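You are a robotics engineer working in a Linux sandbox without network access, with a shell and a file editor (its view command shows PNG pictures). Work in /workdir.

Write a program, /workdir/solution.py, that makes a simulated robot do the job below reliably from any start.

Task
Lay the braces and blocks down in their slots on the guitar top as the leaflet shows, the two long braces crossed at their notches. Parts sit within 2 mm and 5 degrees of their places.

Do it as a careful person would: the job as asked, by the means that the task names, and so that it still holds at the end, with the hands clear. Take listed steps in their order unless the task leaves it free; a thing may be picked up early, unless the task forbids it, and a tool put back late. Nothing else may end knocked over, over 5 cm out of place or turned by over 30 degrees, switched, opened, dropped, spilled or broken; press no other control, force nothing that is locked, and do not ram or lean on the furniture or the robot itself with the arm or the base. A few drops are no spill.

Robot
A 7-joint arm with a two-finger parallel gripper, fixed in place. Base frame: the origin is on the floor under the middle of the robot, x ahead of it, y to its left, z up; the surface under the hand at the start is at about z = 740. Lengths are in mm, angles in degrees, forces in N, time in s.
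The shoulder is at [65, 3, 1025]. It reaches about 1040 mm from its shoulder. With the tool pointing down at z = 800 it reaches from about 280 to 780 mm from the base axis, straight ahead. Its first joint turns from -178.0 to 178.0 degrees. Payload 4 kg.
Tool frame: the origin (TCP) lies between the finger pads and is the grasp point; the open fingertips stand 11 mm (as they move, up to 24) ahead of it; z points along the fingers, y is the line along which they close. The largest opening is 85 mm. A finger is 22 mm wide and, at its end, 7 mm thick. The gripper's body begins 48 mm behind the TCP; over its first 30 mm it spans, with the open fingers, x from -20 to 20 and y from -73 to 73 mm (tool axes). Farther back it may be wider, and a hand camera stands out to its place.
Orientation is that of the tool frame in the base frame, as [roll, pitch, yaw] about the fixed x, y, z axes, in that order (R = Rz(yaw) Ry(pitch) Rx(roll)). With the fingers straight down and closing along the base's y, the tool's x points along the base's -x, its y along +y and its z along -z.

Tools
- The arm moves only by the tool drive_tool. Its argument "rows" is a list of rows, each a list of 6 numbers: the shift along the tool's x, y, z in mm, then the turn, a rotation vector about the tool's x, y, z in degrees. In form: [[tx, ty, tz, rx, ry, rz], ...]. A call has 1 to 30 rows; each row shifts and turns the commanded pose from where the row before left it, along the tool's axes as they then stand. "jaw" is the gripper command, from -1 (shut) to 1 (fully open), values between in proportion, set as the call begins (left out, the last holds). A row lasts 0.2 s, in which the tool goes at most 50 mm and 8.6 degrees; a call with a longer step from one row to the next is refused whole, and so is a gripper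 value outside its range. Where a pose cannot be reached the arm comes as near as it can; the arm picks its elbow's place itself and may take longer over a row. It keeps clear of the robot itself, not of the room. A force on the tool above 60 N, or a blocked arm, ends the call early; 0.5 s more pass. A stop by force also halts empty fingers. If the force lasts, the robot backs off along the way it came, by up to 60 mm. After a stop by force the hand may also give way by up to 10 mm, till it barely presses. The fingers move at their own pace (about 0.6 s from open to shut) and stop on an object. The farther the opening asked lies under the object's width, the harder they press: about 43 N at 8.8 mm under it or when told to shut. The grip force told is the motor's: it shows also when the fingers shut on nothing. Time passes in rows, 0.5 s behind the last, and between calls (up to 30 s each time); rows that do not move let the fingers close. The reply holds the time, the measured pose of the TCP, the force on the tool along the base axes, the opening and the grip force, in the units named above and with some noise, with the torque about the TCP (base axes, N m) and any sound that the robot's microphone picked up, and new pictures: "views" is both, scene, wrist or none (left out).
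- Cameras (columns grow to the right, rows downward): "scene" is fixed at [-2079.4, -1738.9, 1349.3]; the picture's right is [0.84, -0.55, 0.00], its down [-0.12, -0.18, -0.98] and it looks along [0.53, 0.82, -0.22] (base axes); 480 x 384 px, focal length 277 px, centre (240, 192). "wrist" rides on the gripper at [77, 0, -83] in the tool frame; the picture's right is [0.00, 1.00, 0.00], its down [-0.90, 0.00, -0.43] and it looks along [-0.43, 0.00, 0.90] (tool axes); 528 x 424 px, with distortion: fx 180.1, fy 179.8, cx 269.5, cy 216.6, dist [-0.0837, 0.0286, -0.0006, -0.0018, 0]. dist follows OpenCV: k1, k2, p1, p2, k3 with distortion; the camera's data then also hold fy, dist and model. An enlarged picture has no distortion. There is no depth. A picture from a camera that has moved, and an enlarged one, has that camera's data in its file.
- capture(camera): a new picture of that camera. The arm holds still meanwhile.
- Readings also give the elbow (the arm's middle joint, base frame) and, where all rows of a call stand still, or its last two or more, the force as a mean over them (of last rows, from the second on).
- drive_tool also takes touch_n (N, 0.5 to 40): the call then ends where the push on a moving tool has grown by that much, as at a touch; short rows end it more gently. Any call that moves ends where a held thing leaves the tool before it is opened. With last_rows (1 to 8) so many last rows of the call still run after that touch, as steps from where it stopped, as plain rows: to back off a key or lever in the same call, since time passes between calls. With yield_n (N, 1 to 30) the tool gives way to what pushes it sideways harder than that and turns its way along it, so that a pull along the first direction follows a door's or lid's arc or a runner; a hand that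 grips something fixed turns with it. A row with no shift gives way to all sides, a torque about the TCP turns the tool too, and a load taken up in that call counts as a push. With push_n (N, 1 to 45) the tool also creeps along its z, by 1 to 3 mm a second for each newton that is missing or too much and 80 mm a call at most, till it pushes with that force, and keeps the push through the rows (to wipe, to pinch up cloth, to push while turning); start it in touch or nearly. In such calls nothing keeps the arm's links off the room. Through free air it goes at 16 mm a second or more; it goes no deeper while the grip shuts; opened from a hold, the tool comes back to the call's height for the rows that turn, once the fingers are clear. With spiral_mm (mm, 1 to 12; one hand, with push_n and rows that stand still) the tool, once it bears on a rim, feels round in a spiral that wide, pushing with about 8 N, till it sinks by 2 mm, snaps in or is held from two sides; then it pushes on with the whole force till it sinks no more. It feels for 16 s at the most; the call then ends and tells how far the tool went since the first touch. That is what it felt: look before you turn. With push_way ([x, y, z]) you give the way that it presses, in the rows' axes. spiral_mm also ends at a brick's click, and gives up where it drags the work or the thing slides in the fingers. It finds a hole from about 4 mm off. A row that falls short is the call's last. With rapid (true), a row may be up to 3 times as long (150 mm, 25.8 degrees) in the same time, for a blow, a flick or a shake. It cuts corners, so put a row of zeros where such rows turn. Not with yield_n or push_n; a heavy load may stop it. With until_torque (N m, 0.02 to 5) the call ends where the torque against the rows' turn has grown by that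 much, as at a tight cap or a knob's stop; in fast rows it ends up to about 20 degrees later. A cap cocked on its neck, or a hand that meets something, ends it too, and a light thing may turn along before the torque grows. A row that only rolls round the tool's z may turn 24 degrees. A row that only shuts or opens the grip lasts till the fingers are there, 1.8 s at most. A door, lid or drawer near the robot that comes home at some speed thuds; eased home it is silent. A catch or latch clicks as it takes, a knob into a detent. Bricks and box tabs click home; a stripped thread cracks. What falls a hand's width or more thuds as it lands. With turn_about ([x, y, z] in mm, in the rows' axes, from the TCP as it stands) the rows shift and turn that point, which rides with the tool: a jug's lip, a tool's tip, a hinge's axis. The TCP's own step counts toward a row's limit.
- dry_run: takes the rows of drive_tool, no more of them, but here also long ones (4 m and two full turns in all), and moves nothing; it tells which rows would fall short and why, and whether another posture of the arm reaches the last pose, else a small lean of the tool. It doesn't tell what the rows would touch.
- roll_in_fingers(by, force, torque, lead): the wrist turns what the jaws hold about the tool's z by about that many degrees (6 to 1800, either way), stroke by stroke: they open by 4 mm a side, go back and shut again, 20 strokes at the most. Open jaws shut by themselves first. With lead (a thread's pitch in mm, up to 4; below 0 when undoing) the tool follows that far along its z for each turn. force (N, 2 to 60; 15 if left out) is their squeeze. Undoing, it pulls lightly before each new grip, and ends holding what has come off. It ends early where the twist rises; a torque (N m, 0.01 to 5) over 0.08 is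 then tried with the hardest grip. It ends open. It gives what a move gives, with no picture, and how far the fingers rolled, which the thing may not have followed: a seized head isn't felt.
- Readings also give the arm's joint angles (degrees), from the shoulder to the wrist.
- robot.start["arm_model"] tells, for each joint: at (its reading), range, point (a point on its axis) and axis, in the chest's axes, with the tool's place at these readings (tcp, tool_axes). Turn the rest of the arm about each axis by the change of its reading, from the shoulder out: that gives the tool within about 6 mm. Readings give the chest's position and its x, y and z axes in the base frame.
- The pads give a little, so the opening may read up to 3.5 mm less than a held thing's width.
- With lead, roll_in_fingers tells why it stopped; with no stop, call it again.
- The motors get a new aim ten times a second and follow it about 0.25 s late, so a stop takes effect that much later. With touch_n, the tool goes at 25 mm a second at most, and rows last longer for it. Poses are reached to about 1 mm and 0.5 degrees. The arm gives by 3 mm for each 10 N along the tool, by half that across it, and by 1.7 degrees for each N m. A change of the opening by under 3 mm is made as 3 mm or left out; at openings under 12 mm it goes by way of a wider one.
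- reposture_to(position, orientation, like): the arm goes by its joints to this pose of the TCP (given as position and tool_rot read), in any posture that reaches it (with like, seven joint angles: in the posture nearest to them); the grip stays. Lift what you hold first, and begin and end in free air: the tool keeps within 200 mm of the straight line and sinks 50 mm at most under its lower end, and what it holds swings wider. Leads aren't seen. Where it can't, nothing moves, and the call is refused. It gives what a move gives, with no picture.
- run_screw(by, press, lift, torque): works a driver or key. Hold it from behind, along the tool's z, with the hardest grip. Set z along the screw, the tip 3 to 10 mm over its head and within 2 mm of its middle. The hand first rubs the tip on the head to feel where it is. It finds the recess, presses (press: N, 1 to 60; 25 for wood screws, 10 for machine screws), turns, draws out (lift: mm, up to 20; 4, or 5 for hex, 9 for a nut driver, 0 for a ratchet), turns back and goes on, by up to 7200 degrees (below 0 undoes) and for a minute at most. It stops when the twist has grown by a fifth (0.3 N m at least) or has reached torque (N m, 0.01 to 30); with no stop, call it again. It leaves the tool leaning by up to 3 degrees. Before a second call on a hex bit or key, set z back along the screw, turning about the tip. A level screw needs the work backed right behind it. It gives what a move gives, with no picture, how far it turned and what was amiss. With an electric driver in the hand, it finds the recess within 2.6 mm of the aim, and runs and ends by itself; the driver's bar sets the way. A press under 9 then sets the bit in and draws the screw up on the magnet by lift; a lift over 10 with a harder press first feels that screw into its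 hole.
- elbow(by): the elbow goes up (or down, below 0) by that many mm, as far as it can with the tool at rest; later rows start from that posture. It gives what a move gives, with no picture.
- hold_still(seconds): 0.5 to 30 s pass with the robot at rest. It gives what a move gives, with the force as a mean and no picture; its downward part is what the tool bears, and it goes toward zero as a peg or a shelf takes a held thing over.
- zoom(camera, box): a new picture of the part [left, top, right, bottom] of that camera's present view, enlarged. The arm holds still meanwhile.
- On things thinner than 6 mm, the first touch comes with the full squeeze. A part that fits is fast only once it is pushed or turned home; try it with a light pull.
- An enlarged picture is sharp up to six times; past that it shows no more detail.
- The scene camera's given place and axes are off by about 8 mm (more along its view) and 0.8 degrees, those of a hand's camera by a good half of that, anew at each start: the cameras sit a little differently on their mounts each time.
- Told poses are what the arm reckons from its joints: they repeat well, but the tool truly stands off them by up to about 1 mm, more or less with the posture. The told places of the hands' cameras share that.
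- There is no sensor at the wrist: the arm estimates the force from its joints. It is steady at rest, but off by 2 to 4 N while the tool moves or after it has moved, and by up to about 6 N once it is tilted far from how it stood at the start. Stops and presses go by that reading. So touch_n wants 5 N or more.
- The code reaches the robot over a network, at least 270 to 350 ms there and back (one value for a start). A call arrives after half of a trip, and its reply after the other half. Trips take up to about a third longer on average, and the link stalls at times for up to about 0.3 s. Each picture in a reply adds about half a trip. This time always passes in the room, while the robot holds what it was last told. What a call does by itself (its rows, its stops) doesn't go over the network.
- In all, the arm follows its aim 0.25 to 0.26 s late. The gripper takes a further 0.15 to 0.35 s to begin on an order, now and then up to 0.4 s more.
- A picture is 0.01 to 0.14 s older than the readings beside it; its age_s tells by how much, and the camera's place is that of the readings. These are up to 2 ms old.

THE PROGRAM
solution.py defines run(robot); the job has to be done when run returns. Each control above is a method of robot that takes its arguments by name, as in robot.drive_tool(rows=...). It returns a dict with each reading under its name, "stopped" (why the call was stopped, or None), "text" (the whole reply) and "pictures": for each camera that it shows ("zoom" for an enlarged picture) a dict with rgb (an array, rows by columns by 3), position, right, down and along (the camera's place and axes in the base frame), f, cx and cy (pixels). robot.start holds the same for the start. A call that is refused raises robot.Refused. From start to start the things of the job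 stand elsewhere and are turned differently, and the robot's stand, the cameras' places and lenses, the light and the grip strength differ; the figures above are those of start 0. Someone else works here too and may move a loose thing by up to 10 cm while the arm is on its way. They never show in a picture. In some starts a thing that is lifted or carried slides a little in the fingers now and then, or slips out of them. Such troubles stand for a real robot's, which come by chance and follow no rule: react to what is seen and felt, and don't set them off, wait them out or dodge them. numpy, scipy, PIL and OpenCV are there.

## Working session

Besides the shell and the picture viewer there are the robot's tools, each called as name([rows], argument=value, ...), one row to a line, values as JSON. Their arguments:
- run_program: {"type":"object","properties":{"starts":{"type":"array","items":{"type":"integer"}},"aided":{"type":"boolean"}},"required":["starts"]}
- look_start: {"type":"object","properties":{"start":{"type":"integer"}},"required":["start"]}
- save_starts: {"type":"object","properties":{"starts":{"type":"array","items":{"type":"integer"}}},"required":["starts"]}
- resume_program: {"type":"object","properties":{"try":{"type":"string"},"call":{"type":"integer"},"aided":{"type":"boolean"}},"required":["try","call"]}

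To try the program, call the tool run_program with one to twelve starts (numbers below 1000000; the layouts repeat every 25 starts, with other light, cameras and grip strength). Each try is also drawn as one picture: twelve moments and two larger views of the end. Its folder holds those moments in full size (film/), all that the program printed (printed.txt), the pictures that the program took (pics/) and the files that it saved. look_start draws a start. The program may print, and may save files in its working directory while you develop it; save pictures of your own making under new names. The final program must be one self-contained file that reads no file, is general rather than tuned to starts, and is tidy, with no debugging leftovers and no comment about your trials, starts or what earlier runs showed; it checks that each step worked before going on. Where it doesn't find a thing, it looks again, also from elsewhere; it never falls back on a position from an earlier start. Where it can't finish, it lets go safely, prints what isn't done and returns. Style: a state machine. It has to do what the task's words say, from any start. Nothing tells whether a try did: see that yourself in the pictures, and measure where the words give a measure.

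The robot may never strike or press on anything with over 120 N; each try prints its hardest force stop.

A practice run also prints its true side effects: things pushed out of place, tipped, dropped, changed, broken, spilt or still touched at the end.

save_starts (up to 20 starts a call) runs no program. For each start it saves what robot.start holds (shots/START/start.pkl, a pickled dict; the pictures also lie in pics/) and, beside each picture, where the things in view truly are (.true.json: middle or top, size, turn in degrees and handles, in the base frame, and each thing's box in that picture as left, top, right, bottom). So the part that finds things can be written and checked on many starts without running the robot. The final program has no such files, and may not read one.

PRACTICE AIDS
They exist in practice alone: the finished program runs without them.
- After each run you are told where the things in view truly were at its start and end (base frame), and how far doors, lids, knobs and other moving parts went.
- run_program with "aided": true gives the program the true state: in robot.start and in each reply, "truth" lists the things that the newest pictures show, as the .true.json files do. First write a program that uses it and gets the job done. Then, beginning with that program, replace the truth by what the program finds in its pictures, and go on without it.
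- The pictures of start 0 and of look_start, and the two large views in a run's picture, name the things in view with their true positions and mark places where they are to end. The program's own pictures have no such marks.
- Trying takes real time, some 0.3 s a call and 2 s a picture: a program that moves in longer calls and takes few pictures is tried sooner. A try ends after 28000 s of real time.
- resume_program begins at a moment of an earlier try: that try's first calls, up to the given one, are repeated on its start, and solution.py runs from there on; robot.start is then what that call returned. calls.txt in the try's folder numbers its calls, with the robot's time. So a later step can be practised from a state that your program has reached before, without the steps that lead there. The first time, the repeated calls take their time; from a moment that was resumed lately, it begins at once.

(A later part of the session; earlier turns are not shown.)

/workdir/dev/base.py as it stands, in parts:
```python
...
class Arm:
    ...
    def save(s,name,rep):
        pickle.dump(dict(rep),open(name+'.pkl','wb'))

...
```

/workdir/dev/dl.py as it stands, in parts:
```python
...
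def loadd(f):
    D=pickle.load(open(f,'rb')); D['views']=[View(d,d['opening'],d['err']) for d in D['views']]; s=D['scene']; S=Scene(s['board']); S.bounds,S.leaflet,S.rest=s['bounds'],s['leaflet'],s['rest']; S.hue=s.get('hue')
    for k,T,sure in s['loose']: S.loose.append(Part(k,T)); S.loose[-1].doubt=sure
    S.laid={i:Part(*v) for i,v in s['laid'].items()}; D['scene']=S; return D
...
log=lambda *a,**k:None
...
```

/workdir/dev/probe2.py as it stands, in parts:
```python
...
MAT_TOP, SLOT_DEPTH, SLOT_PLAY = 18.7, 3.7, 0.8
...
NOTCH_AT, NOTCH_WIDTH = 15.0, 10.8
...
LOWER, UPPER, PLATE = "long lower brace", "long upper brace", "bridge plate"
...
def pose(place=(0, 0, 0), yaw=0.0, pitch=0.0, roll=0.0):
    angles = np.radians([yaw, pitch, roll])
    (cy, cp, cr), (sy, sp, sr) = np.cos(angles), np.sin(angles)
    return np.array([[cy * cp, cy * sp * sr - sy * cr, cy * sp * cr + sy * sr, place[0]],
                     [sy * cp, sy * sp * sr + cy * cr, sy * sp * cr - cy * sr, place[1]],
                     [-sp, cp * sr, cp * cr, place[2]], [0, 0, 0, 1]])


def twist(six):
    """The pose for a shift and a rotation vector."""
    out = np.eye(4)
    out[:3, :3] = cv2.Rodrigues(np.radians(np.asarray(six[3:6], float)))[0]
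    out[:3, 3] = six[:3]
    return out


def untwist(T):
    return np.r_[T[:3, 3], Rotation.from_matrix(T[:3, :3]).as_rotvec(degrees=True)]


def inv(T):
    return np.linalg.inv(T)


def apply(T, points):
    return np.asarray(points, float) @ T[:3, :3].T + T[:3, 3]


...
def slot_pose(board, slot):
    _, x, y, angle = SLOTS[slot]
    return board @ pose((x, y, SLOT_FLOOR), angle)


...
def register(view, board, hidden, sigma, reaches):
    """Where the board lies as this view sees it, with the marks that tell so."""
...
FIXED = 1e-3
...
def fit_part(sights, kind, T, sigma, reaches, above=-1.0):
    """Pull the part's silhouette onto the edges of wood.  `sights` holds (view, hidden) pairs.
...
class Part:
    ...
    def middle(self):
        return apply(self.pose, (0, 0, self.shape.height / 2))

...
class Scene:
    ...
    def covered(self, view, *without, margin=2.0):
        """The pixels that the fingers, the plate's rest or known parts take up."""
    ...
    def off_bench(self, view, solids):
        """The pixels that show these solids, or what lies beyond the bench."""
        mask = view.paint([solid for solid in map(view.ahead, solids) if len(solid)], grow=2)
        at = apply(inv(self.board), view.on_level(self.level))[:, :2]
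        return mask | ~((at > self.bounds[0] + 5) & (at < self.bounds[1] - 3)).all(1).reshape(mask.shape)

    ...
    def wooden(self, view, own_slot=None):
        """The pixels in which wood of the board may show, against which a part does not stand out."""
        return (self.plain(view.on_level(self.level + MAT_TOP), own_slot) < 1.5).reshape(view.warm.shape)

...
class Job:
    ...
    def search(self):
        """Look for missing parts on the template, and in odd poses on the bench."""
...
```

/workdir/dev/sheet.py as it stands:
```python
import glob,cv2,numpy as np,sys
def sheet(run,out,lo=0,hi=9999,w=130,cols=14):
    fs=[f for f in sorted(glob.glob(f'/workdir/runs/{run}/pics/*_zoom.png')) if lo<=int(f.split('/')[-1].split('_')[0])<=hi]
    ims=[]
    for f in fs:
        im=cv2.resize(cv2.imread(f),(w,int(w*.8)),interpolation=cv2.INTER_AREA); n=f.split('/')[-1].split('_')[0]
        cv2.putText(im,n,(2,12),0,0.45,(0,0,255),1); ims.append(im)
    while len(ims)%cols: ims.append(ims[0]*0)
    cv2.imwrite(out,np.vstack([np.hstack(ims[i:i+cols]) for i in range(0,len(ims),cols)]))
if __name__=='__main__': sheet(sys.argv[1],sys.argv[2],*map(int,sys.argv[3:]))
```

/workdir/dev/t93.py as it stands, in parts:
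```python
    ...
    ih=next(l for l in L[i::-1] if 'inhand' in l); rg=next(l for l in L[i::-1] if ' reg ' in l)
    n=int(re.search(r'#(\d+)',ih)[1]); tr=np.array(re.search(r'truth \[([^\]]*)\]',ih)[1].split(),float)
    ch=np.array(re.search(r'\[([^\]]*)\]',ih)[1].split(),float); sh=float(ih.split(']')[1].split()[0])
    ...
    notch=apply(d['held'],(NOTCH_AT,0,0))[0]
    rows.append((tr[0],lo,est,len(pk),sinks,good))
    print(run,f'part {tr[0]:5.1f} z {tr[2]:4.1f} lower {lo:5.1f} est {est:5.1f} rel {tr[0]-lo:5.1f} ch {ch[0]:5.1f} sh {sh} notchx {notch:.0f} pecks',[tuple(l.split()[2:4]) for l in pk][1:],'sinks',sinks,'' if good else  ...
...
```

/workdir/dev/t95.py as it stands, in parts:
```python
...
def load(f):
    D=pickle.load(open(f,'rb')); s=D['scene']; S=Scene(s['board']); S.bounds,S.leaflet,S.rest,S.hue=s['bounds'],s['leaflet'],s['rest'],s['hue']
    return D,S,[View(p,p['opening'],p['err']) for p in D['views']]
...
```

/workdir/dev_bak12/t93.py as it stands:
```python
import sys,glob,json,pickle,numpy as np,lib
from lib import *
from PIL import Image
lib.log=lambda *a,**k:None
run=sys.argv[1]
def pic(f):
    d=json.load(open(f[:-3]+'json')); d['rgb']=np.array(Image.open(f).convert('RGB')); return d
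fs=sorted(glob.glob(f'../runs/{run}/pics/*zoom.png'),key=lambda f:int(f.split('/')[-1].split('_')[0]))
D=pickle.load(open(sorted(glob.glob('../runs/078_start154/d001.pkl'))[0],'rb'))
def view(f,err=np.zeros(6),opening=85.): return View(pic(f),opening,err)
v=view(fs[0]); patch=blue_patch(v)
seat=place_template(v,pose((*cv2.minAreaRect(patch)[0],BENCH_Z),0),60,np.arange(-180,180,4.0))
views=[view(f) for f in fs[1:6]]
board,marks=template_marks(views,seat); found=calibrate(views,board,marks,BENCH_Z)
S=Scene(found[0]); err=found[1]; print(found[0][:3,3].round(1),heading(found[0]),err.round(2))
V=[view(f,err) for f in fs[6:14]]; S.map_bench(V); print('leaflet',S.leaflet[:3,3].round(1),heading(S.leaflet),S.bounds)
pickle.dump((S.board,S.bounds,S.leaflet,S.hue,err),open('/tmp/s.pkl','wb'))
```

```bash
cd /workdir/dev; sed -i "s/    n=int(re.search/    if 'truth' not in ih: continue\n    n=int(re.search/; s/rows.append((tr\[0\],lo,est,len(pk),sinks,good))/rows.append((tr[0],lo,est,len(pk),sinks,good,notch,tr[2],int(run[:3])))/" t93.py; cat >> t93.py <<'E'
np.save('/tmp/R.npy',R)
E
python3 t93.py > /tmp/t93.txt; tail -22 /tmp/t93.txt | cut -c1-150; python3 - <<'E'
import numpy as np
R=np.load('/tmp/R.npy'); rel=R[:,0]-R[:,1]; ok=(np.abs(rel)<3)&(R[:,7]<1.5); R=R[ok]; rel=rel[ok]; far=R[:,6]<-45
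print(len(R),'near',(~far).sum(),rel[~far].mean().round(2),rel[~far].std().round(2),R[~far,2].mean().round(2),R[~far,2].std().round(2),'far',far.sum(),rel[far].mean().round(2),rel[far].std().round(2),R[far,2].mean().round(2),R[far,2].std().round(2))
s=np.where(far,1,-1)
for name,A in (('const',np.c_[s*0+1]),('side',np.c_[s*0+1,s]),('est',np.c_[s*0+1,R[:,2]]),('both',np.c_[s*0+1,s,R[:,2]])):
    c=np.linalg.lstsq(A,rel,rcond=None)[0]; print(name,c.round(2),(rel-A@c).std().round(3))
print('rms now',np.sqrt((rel**2).mean()))
for nm,m in (('near',~far),('far',far)): print(nm,'retry',(R[m,3]>1).mean().round(2),'sinks>2',(R[m,4]>2).mean().round(2),'bad',(R[m,5]==0).mean().round(2))
print('bad rel',rel[R[:,5]==0].round(1),R[R[:,5]==0,2].round(1),R[R[:,5]==0,8])
E
```

```text
066_start116 part  -0.2 z  2.3 lower   1.4 est   0.0 rel  -1.6 ch   1.5 sh 0.96 notchx -28 pecks [] sinks 2 
066_start117 part   1.1 z -0.3 lower   1.9 est  -0.3 rel  -0.8 ch   0.0 sh 1.0 notchx -28 pecks [] sinks 2 
066_start118 part   0.3 z -1.5 lower  -0.0 est  -0.8 rel   0.3 ch   0.1 sh 0.99 notchx -27 pecks [] sinks 2 
066_start119 part  -0.2 z  0.1 lower  -0.6 est  -0.7 rel   0.4 ch  -0.1 sh 1.0 notchx -28 pecks [] sinks 2 
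066_start120 part  -0.1 z -1.0 lower   0.5 est   0.1 rel  -0.6 ch   0.0 sh 1.0 notchx -28 pecks [] sinks 2 
066_start121 part  -1.3 z  8.3 lower  -5.5 est   0.4 rel   4.2 ch  -3.0 sh 0.99 notchx -57 pecks [('1', '0'), ('-1', '0'), ('0', '1'), ('0', '-1'), ('
066_start122 part   0.0 z -0.3 lower  -0.3 est  -0.9 rel   0.3 ch   0.4 sh 1.0 notchx -27 pecks [] sinks 2 
078_start154 part  -0.1 z -0.2 lower   0.7 est  -0.0 rel  -0.8 ch  -0.0 sh 1.0 notchx -57 pecks [] sinks 2 
078_start155 part   0.9 z -0.9 lower   1.0 est  -0.2 rel  -0.1 ch  -0.1 sh 0.97 notchx -28 pecks [] sinks 2 
078_start156 part  -6.7 z  3.3 lower   0.8 est  -0.6 rel  -7.5 ch   0.9 sh 0.73 notchx -24 pecks [('1', '0'), ('-1', '0'), ('0', '1'), ('0', '-1'), ('
078_start157 part   0.5 z  7.3 lower  -0.1 est  -0.6 rel   0.6 ch  -0.3 sh 1.0 notchx -28 pecks [('1', '0'), ('-1', '0'), ('0', '1'), ('0', '-1'), ('1
080_start143 part  -0.3 z -1.2 lower   0.6 est  -0.6 rel  -0.9 ch   0.0 sh 0.96 notchx -28 pecks [] sinks 2 
080_start144 part  -0.2 z -0.5 lower  -0.8 est   0.1 rel   0.6 ch   0.3 sh 0.99 notchx -28 pecks [] sinks 2 
080_start162 part  -0.2 z  0.8 lower   0.8 est  -0.6 rel  -1.0 ch   0.9 sh 0.99 notchx -27 pecks [('1', '0')] sinks 2 
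081_start117 part   0.9 z -0.6 lower   0.4 est  -0.8 rel   0.5 ch  -0.3 sh 1.0 notchx -28 pecks [] sinks 2 
081_start144 part  -0.3 z -0.7 lower  -0.8 est  -0.4 rel   0.5 ch  -0.1 sh 1.0 notchx -27 pecks [] sinks 2 
081_start146 part   0.8 z  0.0 lower   1.2 est   1.0 rel  -0.4 ch   0.2 sh 0.98 notchx -57 pecks [] sinks 2 
081_start81 part  -1.0 z -0.8 lower  -1.1 est   0.1 rel   0.1 ch  -0.1 sh 1.0 notchx -27 pecks [] sinks 5 
083_start124 part  -0.0 z  0.2 lower  -1.2 est  -0.9 rel   1.2 ch  -0.2 sh 0.94 notchx -27 pecks [('1', '0'), ('-1', '0')] sinks 2 
083_start129 part   0.5 z -1.4 lower  -0.2 est   0.2 rel   0.7 ch  -0.1 sh 0.95 notchx -57 pecks [] sinks 2 
083_start158 part   0.5 z -0.6 lower   0.2 est   0.1 rel   0.3 ch   0.0 sh 0.98 notchx -57 pecks [] sinks 2 
106 part 0.20490196078431375 0.646313444715244 lower 0.11785769729336817 0.7462549124982667 rel 0.08704426349094553 0.6127259098708115 corr 0.23203190
97 near 67 0.23 0.47 -0.48 0.34 far 30 -0.09 0.7 0.49 0.42
const [0.13] 0.573
side [ 0.07 -0.16] 0.554
est [ 0.06 -0.37] 0.532
both [ 0.07  0.05 -0.43] 0.531
rms now 0.5878828555622662
near retry 0.07 sinks>2 0.19 bad 0.06
far retry 0.07 sinks>2 0.13 bad 0.17
bad rel [-0.5  0.1 -0.   0.6  0.2 -0.4  0.3 -1.4 -1.1] [ 0.2 -0.6 -0.2 -0.3 -0.8 -0.   0.5  0.6  0.6] [47. 47. 49. 49. 53. 54. 56. 56. 58.]
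```

```bash
cd /workdir/dev; grep -n "^def fit_part" -A52 p2b_fit.py p2_vis.py | cut -d- -f3- | head -90; grep -n "def covered" -A14 p4_scene.py; grep -n "def wooden" -A14 p4_scene.py; ls *.py | tr '\n' ' '; grep -l "def load\|def undump" *.py
```

```text
    """Pull the part's silhouette onto the edges of wood.  `sights` holds (view, hidden) pairs.

    Gives the pose, and the share of the silhouette that has an edge on it."""
    x, share = np.zeros(6), 0.0
    for reach in reaches:
        marks, total = [], 0
        for view, hidden in sights:
            points, pixels, normals, zoom = outline(view, kind, T @ twist(x), hidden, above)
            total += len(points)
            if len(points):
                offset, steep = view.find_edges(view.contrast, pixels, normals, np.maximum(reach * zoom, 2.0))
                pixels = pixels + normals * offset[:, None]
                good = (steep > max(1.5, 0.2 * np.median(steep))) & ~view.lookup(hidden, pixels + 2 * normals)
                marks.append((view, points[good], pixels[good], normals[good], zoom[good]))

        def residuals(y):
            at = T @ twist(y)
            return np.concatenate([((view.project(apply(at, points)) - pixels) * normals).sum(1)
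                                   / np.maximum(1.0, 0.25 * zoom) for view, points, pixels, normals, zoom in marks])

        if sum(len(m[1]) for m in marks) < 8:
            return T, 0.0
        x = solve(residuals, x, sigma, scale=0.7 * reach, rounds=3)
        share = float((np.abs(residuals(x)) < 1.6).sum() / total)
    return T @ twist(x), share


def held_back(view, hidden, kind, T, expected, most=np.inf):
    """The fitted pose T, at `most` that far along from the expected one; no way along if neither end is in view."""
    half = SHAPES[kind].length / 2 + 2
    ends = view.project(apply(expected, [(half, 0, 1), (-half, 0, 1)]))
    if not (view.inside(ends, 5) & ~view.lookup(hidden, ends)).any():
        most = 0.0
    along = (inv(expected) @ T)[0, 3]
    return T @ pose((np.clip(along, -most, most) - along, 0, 0))


141:    def covered(self, view, *without, margin=2.0):
142-        """The pixels that the fingers, the plate's rest or known parts take up."""
143-        mask = view.paint([] if PLATE in self.missing() else self.rest_bars(), grow=2)
144-        for part in without:
145-            mask &= ~view.paint_part(part.kind, part.pose)
146-        mask |= view.fingers(margin)
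147-        for part in self.parts(*without):
148-            if view.faces(part.solid()):
149-                mask |= view.paint_part(part.kind, part.pose, grow=2)
150-        return mask
151-
152-    def off_bench(self, view, solids):
153-        """The pixels that show these solids, or what lies beyond the bench."""
154-        mask = view.paint([solid for solid in map(view.ahead, solids) if len(solid)], grow=2)
155-        at = apply(inv(self.board), view.on_level(self.level))[:, :2]
189:    def wooden(self, view, own_slot=None):
190-        """The pixels in which wood of the board may show, against which a part does not stand out."""
191-        return (self.plain(view.on_level(self.level + MAT_TOP), own_slot) < 1.5).reshape(view.warm.shape)
192-
193-    # -------------------------------------------------------------- the fixed things
194-    def votes(self, views, masks, height, cells=GRID):
195-        """For each cell of the grid at this height, how many views have it in their masks."""
196-        points = apply(self.board, np.dstack([cells, np.full(cells.shape[:2], height)]))
197-        counts = np.zeros((len(masks[0]),) + cells.shape[:2], np.uint8)
198-        for view, own in zip(views, masks):
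199-            pixels = view.project(points).astype(np.float32)
200-            for count, mask in zip(counts, own):
201-                count += cv2.remap(mask.astype(np.uint8), pixels, None, cv2.INTER_NEAREST)
202-        return counts
203-
base.py devlog.py dl.py e1.py e10.py e2.py e3.py e4.py e5.py e6.py e7.py e8.py e9.py ed.py fin.py hook_cross.py hook_drop.py hook_hole.py hook_probe.py hook_roll.py hook_roll2.py hook_tilt.py lib.py p1_geo.py p2_vis.py p2b_fit.py p3_arm.py p4_scene.py p5_plan.py p6_job.py probe.py probe2.py probe3.py res.py sheet.py t1.py t10.py t11.py t12.py t13.py t14.py t15.py t16.py t17.py t2.py t20.py t21.py t23.py t24.py t25.py t26.py t27.py t28.py t29.py t3.py t30.py t31.py t32.py t33.py t34.py t35.py t36.py t37.py t38.py t4.py t40.py t41.py t42.py t43.py t44.py t45.py t46.py t47.py t48.py t49.py t5.py t50.py t51.py t52.py t53.py t54.py t55.py t56.py t57.py t58.py t59.py t6.py t60.py t61.py t62.py t63.py t64.py t65.py t66.py t67.py t68.py t69.py t7.py t70.py t71.py t72.py t73.py t74.py t75.py t8.py t80.py t81.py t82.py t83.py t84.py t85.py t86.py t87.py t88.py t89.py t9.py t90.py t91.py t92.py t93.py t94.py t95.py t96.py t_end.py tab.py v0.py x_fine.py x_roll.py x_roll2.py x_roll3.py x_survey.py dl.py
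t95.py
```

```bash
cd /workdir/dev; cat dl.py; grep -n "^def register" -A30 p2_vis.py p2b_fit.py | cut -d- -f3-
```

```text
from lib import *
import json,glob,pickle
def load(f,err,opening=85):
    d=json.load(open(f[:-4]+'.json')); d['rgb']=cv2.imread(f)[:,:,::-1]; return View(d,opening,err)
def draw(v,kind,T,im=None,col=(255,0,255),k=1):
    im=cv2.resize(v.rgb.astype(np.uint8)[:,:,::-1],None,fx=k,fy=k,interpolation=cv2.INTER_CUBIC) if im is None else im
    for f in SHAPES[kind].faces: cv2.polylines(im,[np.rint(((v.project(apply(T,f))+.5)*k-.5)*16).astype(np.int32)],True,col,1,cv2.LINE_AA,4)
    return im
def sheet(ims,n,path='../pics/a.png',size=None):
    if size: ims=[cv2.resize(i,size,interpolation=cv2.INTER_AREA) for i in ims]
    ims=list(ims)+[ims[0]*0]*(-len(ims)%n); cv2.imwrite(path,np.vstack([np.hstack(ims[i:i+n]) for i in range(0,len(ims),n)]))
def truth(s):
    th={}
    for c in ('scene','wrist'):
        for t in json.load(open(f'../shots/{s%25}/pics/000_{c}.true.json'))['things']: th[(t['name'],tuple(t['centre']))]=t
    return list(th.values())
def loadd(f):
    D=pickle.load(open(f,'rb')); D['views']=[View(d,d['opening'],d['err']) for d in D['views']]; s=D['scene']; S=Scene(s['board']); S.bounds,S.leaflet,S.rest=s['bounds'],s['leaflet'],s['rest']; S.hue=s.get('hue')
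    for k,T,sure in s['loose']: S.loose.append(Part(k,T)); S.loose[-1].doubt=sure
    S.laid={i:Part(*v) for i,v in s['laid'].items()}; D['scene']=S; return D
def bgr(v): return v.rgb.astype(np.uint8)[:,:,::-1].copy()
def edge(im,m,col=(255,0,255)): cv2.drawContours(im,cv2.findContours(m.astype(np.uint8),cv2.RETR_LIST,1)[0],-1,col,1); return im
def crop(v,im,P,r,size=300):
    c=v.project(np.array(P,float)); return cv2.resize(cv2.getRectSubPix(im,(2*r,2*r),tuple(map(float,c))),(size,size),interpolation=cv2.INTER_CUBIC)
log=lambda *a,**k:None
import lib; lib.log=lambda *a,**k: print(*a)
p2_vis.py:256:def register(view, board, hidden, sigma, reaches):
    """Where the board lies as this view sees it, with the marks that tell so."""
    x, marks = np.zeros(6), None
    pivot = pose(view.onto_level(view.centre, board[2, 3] + MAT_TOP)[0])
    local = inv(pivot) @ board
    for reach in reaches:
        marks = points, pixels, normals, _ = rim_marks(view, moved(pivot, x) @ local, hidden, reach)
        if len(points) >= 10:
            x = solve(lambda y: ((view.project(apply(moved(pivot, y) @ local, points)) - pixels)
                                 * normals).sum(1), x, sigma, scale=0.6 * reach, rounds=3)
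    return moved(pivot, x) @ local, marks
```

```bash
cd /workdir/dev; cat > t97.py <<'E'
import re
from dl import *
rows=[]
for lg in sorted(glob.glob('../runs/0[4-8]*_start*/log.txt')):
    run=lg.split('/')[2]
    if int(run[:3])<47: continue
    L=open(lg).read().splitlines()
    i=next((i for i,l in enumerate(L) if l.split()[1:3]==['state','cross']),None)
    if i is None: continue
    ih=next(l for l in L[i::-1] if 'inhand' in l); rg=next(l for l in L[i::-1] if ' reg ' in l)
    if 'truth' not in ih: continue
    n=int(re.search(r'#(\d+)',ih)[1]); tr=np.array(re.search(r'truth \[([^\]]*)\]',ih)[1].split(),float)
    reg=np.array(re.search(r'\[([^\]]*)\]',rg)[1].split(),float); nm=int(rg.split(']')[1].split()[0])
    D=loadd(f'../runs/{run}/d{n:03d}.pkl'); S=D['scene']; v=D['views'][0]; B=S.board
    low=[t for t in D['truth'] if t['name']==LOWER]
    if not low: continue
    seat=slot_pose(B@twist(reg if nm>15 else reg*0),12); sg=np.sign(seat[:3,1]@v.tool[:3,0]); n2=seat[:3,1]*sg
    lo=(np.array(low[0]['centre'])-seat[:3,3])@n2
    lower=S.laid[12]; est=(lower.pose[:3,3]-slot_pose(B,12)[:3,3])@n2
    for p in S.loose:
        if p.kind==UPPER: p.pose=v.tool@D['held']
    hid=S.covered(v,lower,margin=1)|S.wooden(v,12)
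    T,share=fit_part([(v,hid)],LOWER,seat,(FIXED,1.5,FIXED,FIXED,FIXED,0.4),(2.5,1.5,1),SLOT_DEPTH+0.2)
    fit=(apply(T,(NOTCH_AT,0,0))-apply(seat,(NOTCH_AT,0,0)))@n2
    T2,sh2=fit_part([(v,hid)],LOWER,seat,(FIXED,1.5,1.0,FIXED,FIXED,0.4),(2.5,1.5,1),SLOT_DEPTH+0.2)
    fit2=(apply(T2,(NOTCH_AT,0,0))-apply(seat,(NOTCH_AT,0,0)))@n2
    notch=apply(D['held'],(NOTCH_AT,0,0))[0]
    rows.append((tr[0]-lo,est,fit,share,notch,tr[2],fit2,nm,int(run[:3])))
    print(run,np.round(rows[-1],2),flush=True)
np.save('/tmp/R2.npy',np.array(rows))
E
python3 t97.py > /tmp/t97.txt 2>&1; tail -3 /tmp/t97.txt; python3 - <<'E'
import numpy as np
R=np.load('/tmp/R2.npy'); R=R[(np.abs(R[:,0])<3)&(R[:,5]<1.5)]; rel=R[:,0]; far=R[:,4]<-45; s=np.where(far,1,-1.)
print(len(R),'share',np.percentile(R[:,3],[0,10,50]).round(2),'marks',np.percentile(R[:,7],[0,10,50]))
for nm,m in (('near',~far),('far',far)):
    print(nm,'rel',rel[m].mean().round(2),rel[m].std().round(2),'fit',R[m,2].mean().round(2),R[m,2].std().round(2),'rel+fit',(rel+R[:,2])[m].mean().round(2),(rel+R[:,2])[m].std().round(2),'rel+fit2',(rel+R[:,6])[m].mean().round(2),(rel+R[:,6])[m].std().round(2))
for name,A in (('const',np.c_[s*0+1]),('est',np.c_[s*0+1,R[:,1]]),('fit',np.c_[s*0+1,R[:,2]]),('fit2',np.c_[s*0+1,R[:,6]]),('fit+side',np.c_[s*0+1,R[:,2],s]),('all',np.c_[s*0+1,R[:,1],R[:,2]])):
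    c=np.linalg.lstsq(A,rel,rcond=None)[0]; e=rel-A@c; print(name,c.round(2),e.std().round(3),np.sort(np.abs(e))[-5:].round(1))
E
```

```text
 -6.000e-02  1.260e+02  8.300e+01]
083_start158 [ 3.000e-01  1.000e-01  2.600e-01  1.000e+00 -5.717e+01 -6.000e-01
 -1.600e-01  1.210e+02  8.300e+01]
97 share [0.92 0.95 1.  ] marks [ 88.   96.6 107. ]
near rel 0.23 0.47 fit 0.57 0.49 rel+fit 0.8 0.43 rel+fit2 0.23 0.38
far rel -0.09 0.7 fit 0.88 0.48 rel+fit 0.79 0.54 rel+fit2 0.13 0.52
const [0.13] 0.573 [1.2 1.2 1.4 1.6 1.8]
est [ 0.06 -0.37] 0.532 [1.3 1.3 1.3 1.4 1.6]
fit [ 0.61 -0.72] 0.44 [0.8 0.8 1.  1.1 1.6]
fit2 [ 0.2  -0.92] 0.427 [0.8 0.9 1.1 1.1 1.1]
fit+side [ 0.57 -0.7  -0.05] 0.438 [0.8 0.8 1.1 1.1 1.6]
all [ 0.55 -0.12 -0.66] 0.436 [0.8 0.9 1.1 1.1 1.6]
```

```bash
cd /workdir/dev; cat > t98.py <<'E'
from dl import *
import re
for run,ref,pic,n in (('082_start158','083_start158','510',None),('082_start124','083_start124','455',None)):
    L=open(f'../runs/{ref}/log.txt').read().splitlines()
    i=next(i for i,l in enumerate(L) if l.split()[1:3]==['state','cross']); ih=next(l for l in L[i::-1] if 'inhand' in l)
    f=f'../runs/{ref}/d{int(re.search(r"#([0-9]+)",ih)[1]):03d}.pkl'; err=pickle.load(open(f,'rb'))['views'][0]['err']; D=loadd(f); S=D['scene']
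    v=load(f'../runs/{run}/pics/{pic}_zoom.png',err,8.8)
    print(v.tool[:3,3].round(1),D['views'][0].tool[:3,3].round(1))
    up=next(p for p in S.loose if p.kind==UPPER); exp=up.pose=v.tool@D['held']
    hid=S.covered(v,up,margin=1)|S.wooden(v)|S.off_bench(v,[])
    up.pose,sh=fit_part([(v,hid)],UPPER,exp,(3,.7,FIXED,FIXED,FIXED,.5),(5,3,1.5,1)); print('held',up.middle.round(1),sh)
    B,marks=register(v,S.board,S.covered(v),(1.5,1.5,FIXED,FIXED,FIXED,.15),(2.5,1.5,1)); print('reg',untwist(inv(S.board)@B).round(2),len(marks[0]))
    seat=slot_pose(B,12); hid=S.covered(v,S.laid[12],margin=1)|S.wooden(v,12)
    T,share=fit_part([(v,hid)],LOWER,seat,(FIXED,1.5,1.0,FIXED,FIXED,0.4),(2.5,1.5,1),SLOT_DEPTH+0.2)
    print('lower',(apply(T,(NOTCH_AT,0,0))-apply(seat,(NOTCH_AT,0,0))).round(2),share,'upper seat',slot_pose(B,13)[:3,3].round(1))
E
python3 t98.py; python3 sheet.py 082_start129 /tmp/a.png 335 381 400 4;  python3 sheet.py 082_start129 /tmp/b.png 434 480 400 4; python3 -c "
import cv2,numpy as np; cv2.imwrite('/tmp/a.png',np.vstack([cv2.imread('/tmp/a.png')[:640],cv2.imread('/tmp/b.png')[:640]]))"
```

```text
[353.4 395.9 821.4] [351.5 394.5 820.5]
held [351.5 438.1 796.5] 0.95
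reg [ 0.57 -0.56 -0.   -0.   -0.   -0.08] 133
lower [ 0.03  0.66 -0.89] 1.0 upper seat [332.5 436.8 754.6]
[348.  393.6 816.2] [309.7 407.3 818.1]
held [350.2 350.2 793.5] 1.0
reg [ 0.09  0.03 -0.   -0.   -0.    0.03] 106
lower [-0.01 -0.12 -0.52] 1.0 upper seat [331.  365.9 754.4]
```

View /tmp/a.png

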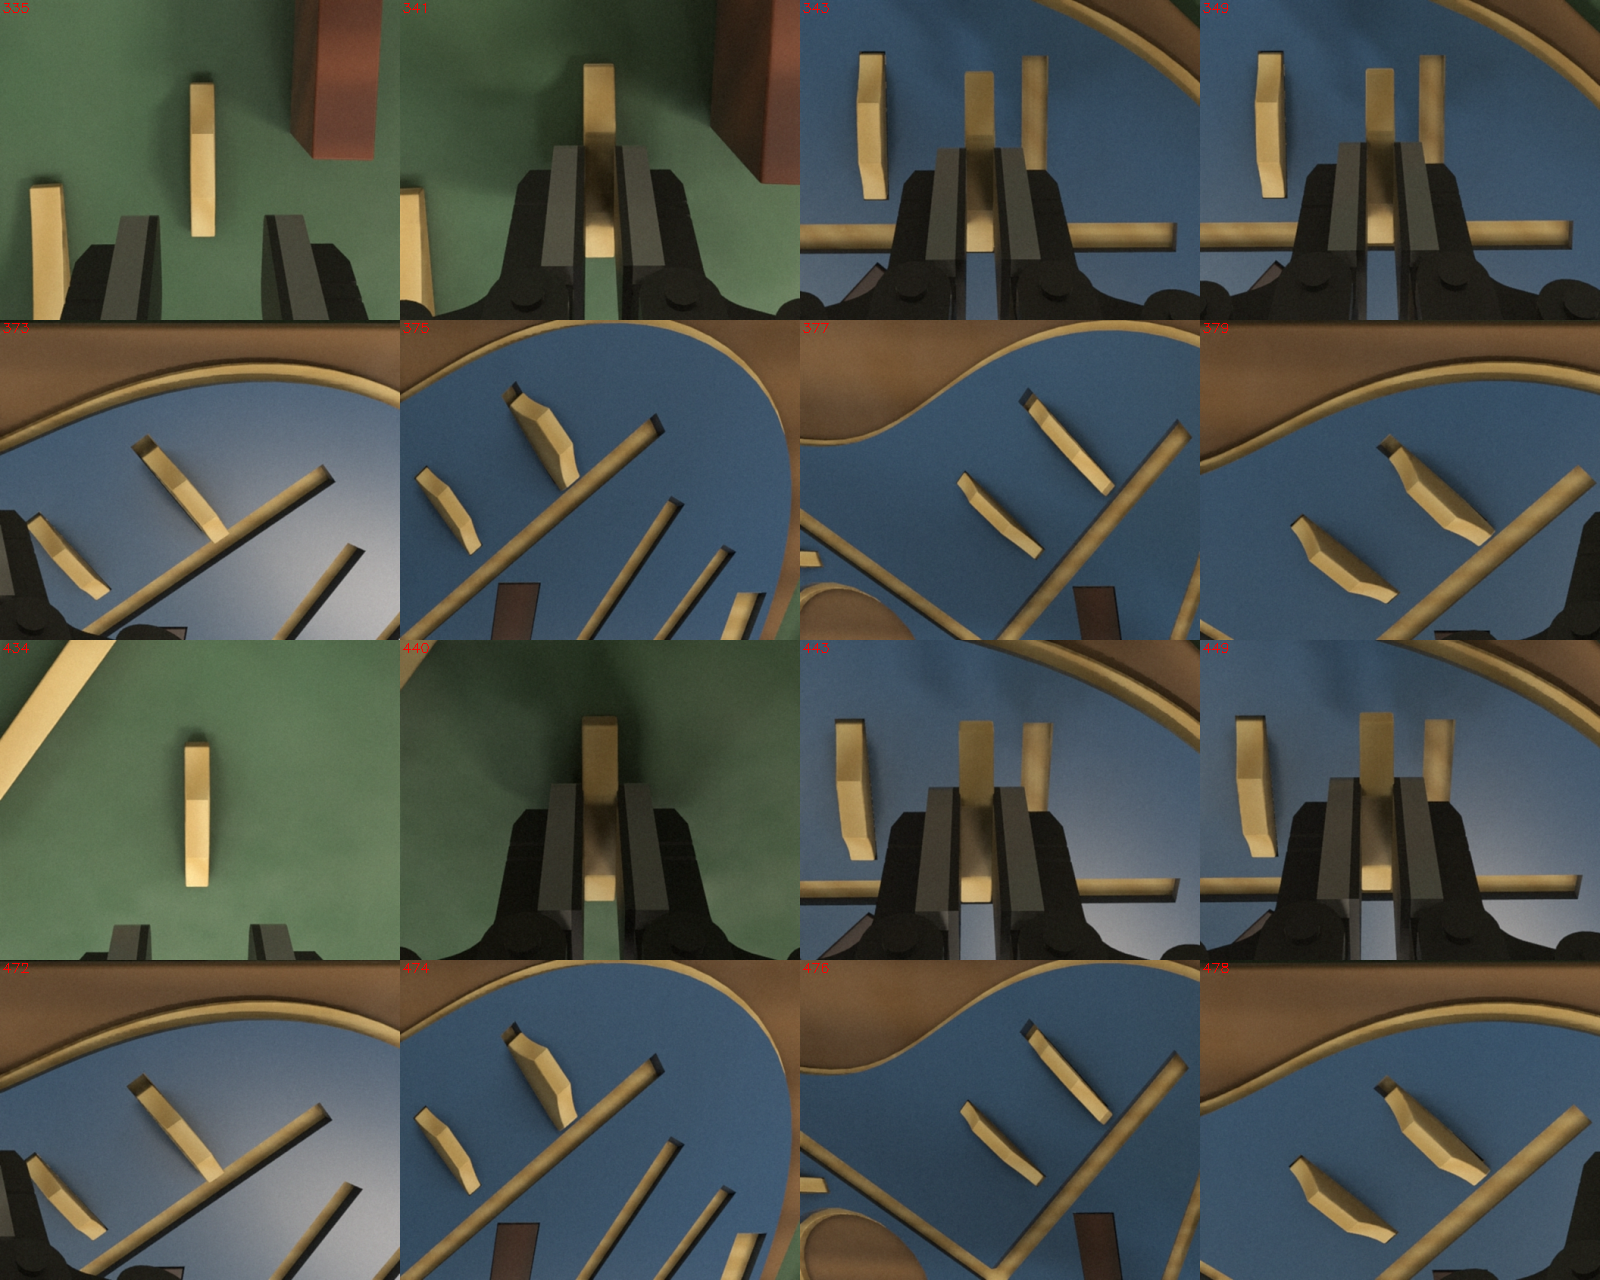

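```bash
cd /workdir/runs; python3 - <<'E'
import glob,json,numpy as np
for run,lo,hi in (('082_start129',311,332),('082_start129',335,375),('082_start129',410,472),('082_start129',509,542)):
    fs=sorted(glob.glob(run+'/pics/*_zoom.png')); C=[l.split() for l in open(run+'/calls.txt') if l[0].isdigit()]
    Z=[c for c in C if c[3]=='zoom']; P={int(c[0]):f for f,c in zip(fs,Z)}
    a=[k for k,f in P.items() if lo<=int(f.split('/')[-1][:3])<=hi]
    print(' '.join((f"\n[{P[int(c[0])].split('/')[-1][:3]} call {c[0]} {np.round(json.load(open(P[int(c[0])][:-3]+'json'))['position'],1).tolist()}]" if int(c[0]) in P else f"{float(c[1])-float(C[i-1][1]):.1f}") for i,c in enumerate(C) if a[0]<=int(c[0])<=a[-1]))
E
grep -n "def on_rim" -A24 ../dev/p5_plan.py; awk '/SLOT 8 /,/SLOT 9 /' 083_start129/log.txt | cut -c1-150
```

```text
[311 call 271 [683.3, 471.4, 859.3]] 4.6 
[313 call 273 [508.9, 42.9, 907.5]] 1.3 1.3 2.3 1.2 1.9 1.2 1.9 1.3 1.2 2.0 2.6 1.0 1.9 1.8 2.1 
[330 call 289 [507.1, 136.1, 929.3]] 2.5 
[332 call 291 [394.5, 10.5, 930.3]]

[335 call 293 [702.8, -211.7, 942.6]] 1.2 3.5 1.0 1.1 2.0 
[341 call 299 [703.3, -210.5, 873.3]] 3.9 
[343 call 301 [672.6, 111.3, 920.0]] 1.2 1.8 2.6 1.2 1.3 
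[349 call 307 [672.6, 110.7, 916.3]] 1.3 1.0 2.3 3.1 1.3 1.9 1.6 2.0 1.9 1.9 2.6 2.9 6.4 2.1 6.8 2.7 2.1 1.1 1.8 2.0 2.9 
[373 call 329 [734.6, 164.5, 935.2]] 2.7 
[375 call 331 [575.8, 163.7, 935.2]]

[410 call 364 [661.3, -159.3, 920.9]] 1.3 3.5 1.0 1.1 1.8 
[416 call 370 [661.4, -159.6, 851.1]] 3.9 
[419 call 372 [714.3, 149.0, 896.4]] 1.3 1.2 3.2 1.2 3.1 4.2 1.0 1.7 1.9 2.1 
[430 call 383 [649.1, -266.5, 937.3]] 2.7 
[432 call 385 [563.2, -119.4, 936.7]] 2.7 
[434 call 387 [661.6, -159.3, 921.0]] 1.3 3.4 1.2 1.1 1.8 
[440 call 393 [661.6, -160.1, 850.6]] 3.9 
[443 call 395 [714.4, 148.6, 897.7]] 1.3 1.3 3.1 1.2 1.4 
[449 call 401 [713.4, 148.3, 893.7]] 1.5 1.0 2.2 3.2 1.2 2.0 1.7 1.2 1.1 1.8 3.0 2.8 6.4 2.2 6.8 2.7 2.1 1.0 1.7 2.0 2.9 
[472 call 423 [735.3, 163.4, 934.6]]

[509 call 458 [660.4, -159.6, 921.1]] 1.4 3.5 1.0 1.0 1.9 
[515 call 464 [662.0, -159.4, 850.9]] 4.7 
[517 call 466 [713.9, 146.5, 898.8]] 1.3 1.0 3.2 1.2 1.3 
[523 call 472 [714.1, 148.3, 894.5]] 1.5 1.0 2.3 3.3 1.2 2.1 1.7 1.2 1.0 1.9 2.9 1.0 1.7 1.8 2.1 
[540 call 488 [599.6, 138.1, 934.2]] 3.4 
[542 call 490 [714.4, 12.7, 933.9]]
207:    def on_rim(self, part, held, seat, width):
208-        """Where the part is to rest on the mat first, a little aside."""
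209-        level = raised(seat, SLOT_DEPTH)
210-        room = Room(self.scene, part, mat=False)
211-
212-        def worth(T):
213-            gaps = room.around_hand(T @ inv(held), width), room.clearance(apply(raised(T, -0.2), part.shape.points))
214-            return min(*gaps, 2.5) - np.linalg.norm(T[:2, 3] - self.scene.board[:2, 3]) / 20
215-
216-        return max((level @ pose((0, aside, 0)) for aside in (2.6, -2.6)), key=worth)
217-
218-    def walls(self, lengths):
219-        """Frames at the foot of the board's side edges, that far from a corner, x pointing outwards."""
220-        deep, wide = BOARD_HALF
221-        return [self.scene.board @ pose((end * (deep - length), BOARD_SHIFT + side * wide, 0), 90 * side)
222-                for length, end, side in itertools.product(lengths, (1, -1), (1, -1))]
223-
224-    def rolling_places(self, part):
225-        """The zones by the board in which the part may be rolled up, each with the loose parts in the way."""
226-        scene, half, found = self.scene, part.shape.length / 2, []
227-        room = Room(scene, *scene.loose)
228-        for wall in self.walls((45, 80, 115, 150)):
229-            line = apply(wall, np.linspace((ROLL_FROM, -half, 4), (ROLL_FROM, half, 4), 30))
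230-            tools = [wall @ hand((ROLL_FROM + x, 0, tip_length(0)), turn) for x, turn in ((26, 0), (0, 90), (0, -90))]
231-            if (scene.on_bench(line, 28) and room.clearance(line) > 23
 533.7 SLOT 8 short brace cost 12.6 [19, 7, 18, 0] lay  [180.  18.   0.] 
 533.7 state approach 
 538.4    at [-24, 44, -7, 85, 4, 34, 6] 
 538.4    look [-0.8  -0.4  -0.23] 0.99  #38
 545.6    down [ 1.12  0.    0.17  0.13 -0.1  -0.1 ] None 
 545.6 state grip 
 547.4    grip 6.6 29.4 [0.3, 0.7, 2.2] 
 547.4    inhand [-0.2  -0.21 -0.23] 0.85 6.6  #39 truth [-0.5  0.3 -2.2] -0 tilt 1
 547.4 state carry 
 551.7    at [-15, 46, -27, 92, 15, 32, 28] 
 551.7    inhand [-0.03 -0.05 -0.28] 1.0 6.6  #40 truth [-0.8 -0.3 -1.1] 0 tilt 1
 551.7    reg [ 0.36  0.61  0.    0.    0.   -0.02] 20 1.0 
 551.7 state rest_on_rim 
 557.3    touch [ 0.48  0.18  0.35  0.19  0.2  -0.29] [0.0, 0.7, 2.4] 
 557.3 state lower 
 560.4    sink 3.7 0 [ 0.58  0.08 -1.6  -0.33 -0.1   0.09] [0.0, 0.6, 2.7] 
 561.7    sink 1.9 0 [-0.17  0.45 -0.37 -0.33 -0.1   0.09] [0.0, -0.1, 2.6] 
 561.7 state release 
 564.8 state press_home 
 571.2    touch [ 0.97  0.07 -0.06  0.1  -0.1  -0.1 ] [-2.7, 0.1, 2.5] 
 576.0 state check 
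 578.1    at [-18, 50, -23, 74, 14, 54, 38] 
 578.1    reg [-0.31  0.14  0.    0.    0.    0.02] 100 0.99 
 581.1    at [-6, 38, -22, 99, 14, 39, 22] 
 581.1    reg [-0.51  0.5   0.   -0.    0.   -0.04] 83 0.99 
 581.1    seen  #41
 581.1    check [-0.48  0.58  0.03] 0.98 wrong 151 807 slot 8 end -0.3 2 
 581.1 state choose 
 581.1 state select 
 581.1 SLOT 9 thick brace cost 2.5 [24, 12, 6, 0] lay  [180.   6.   0.] 
```

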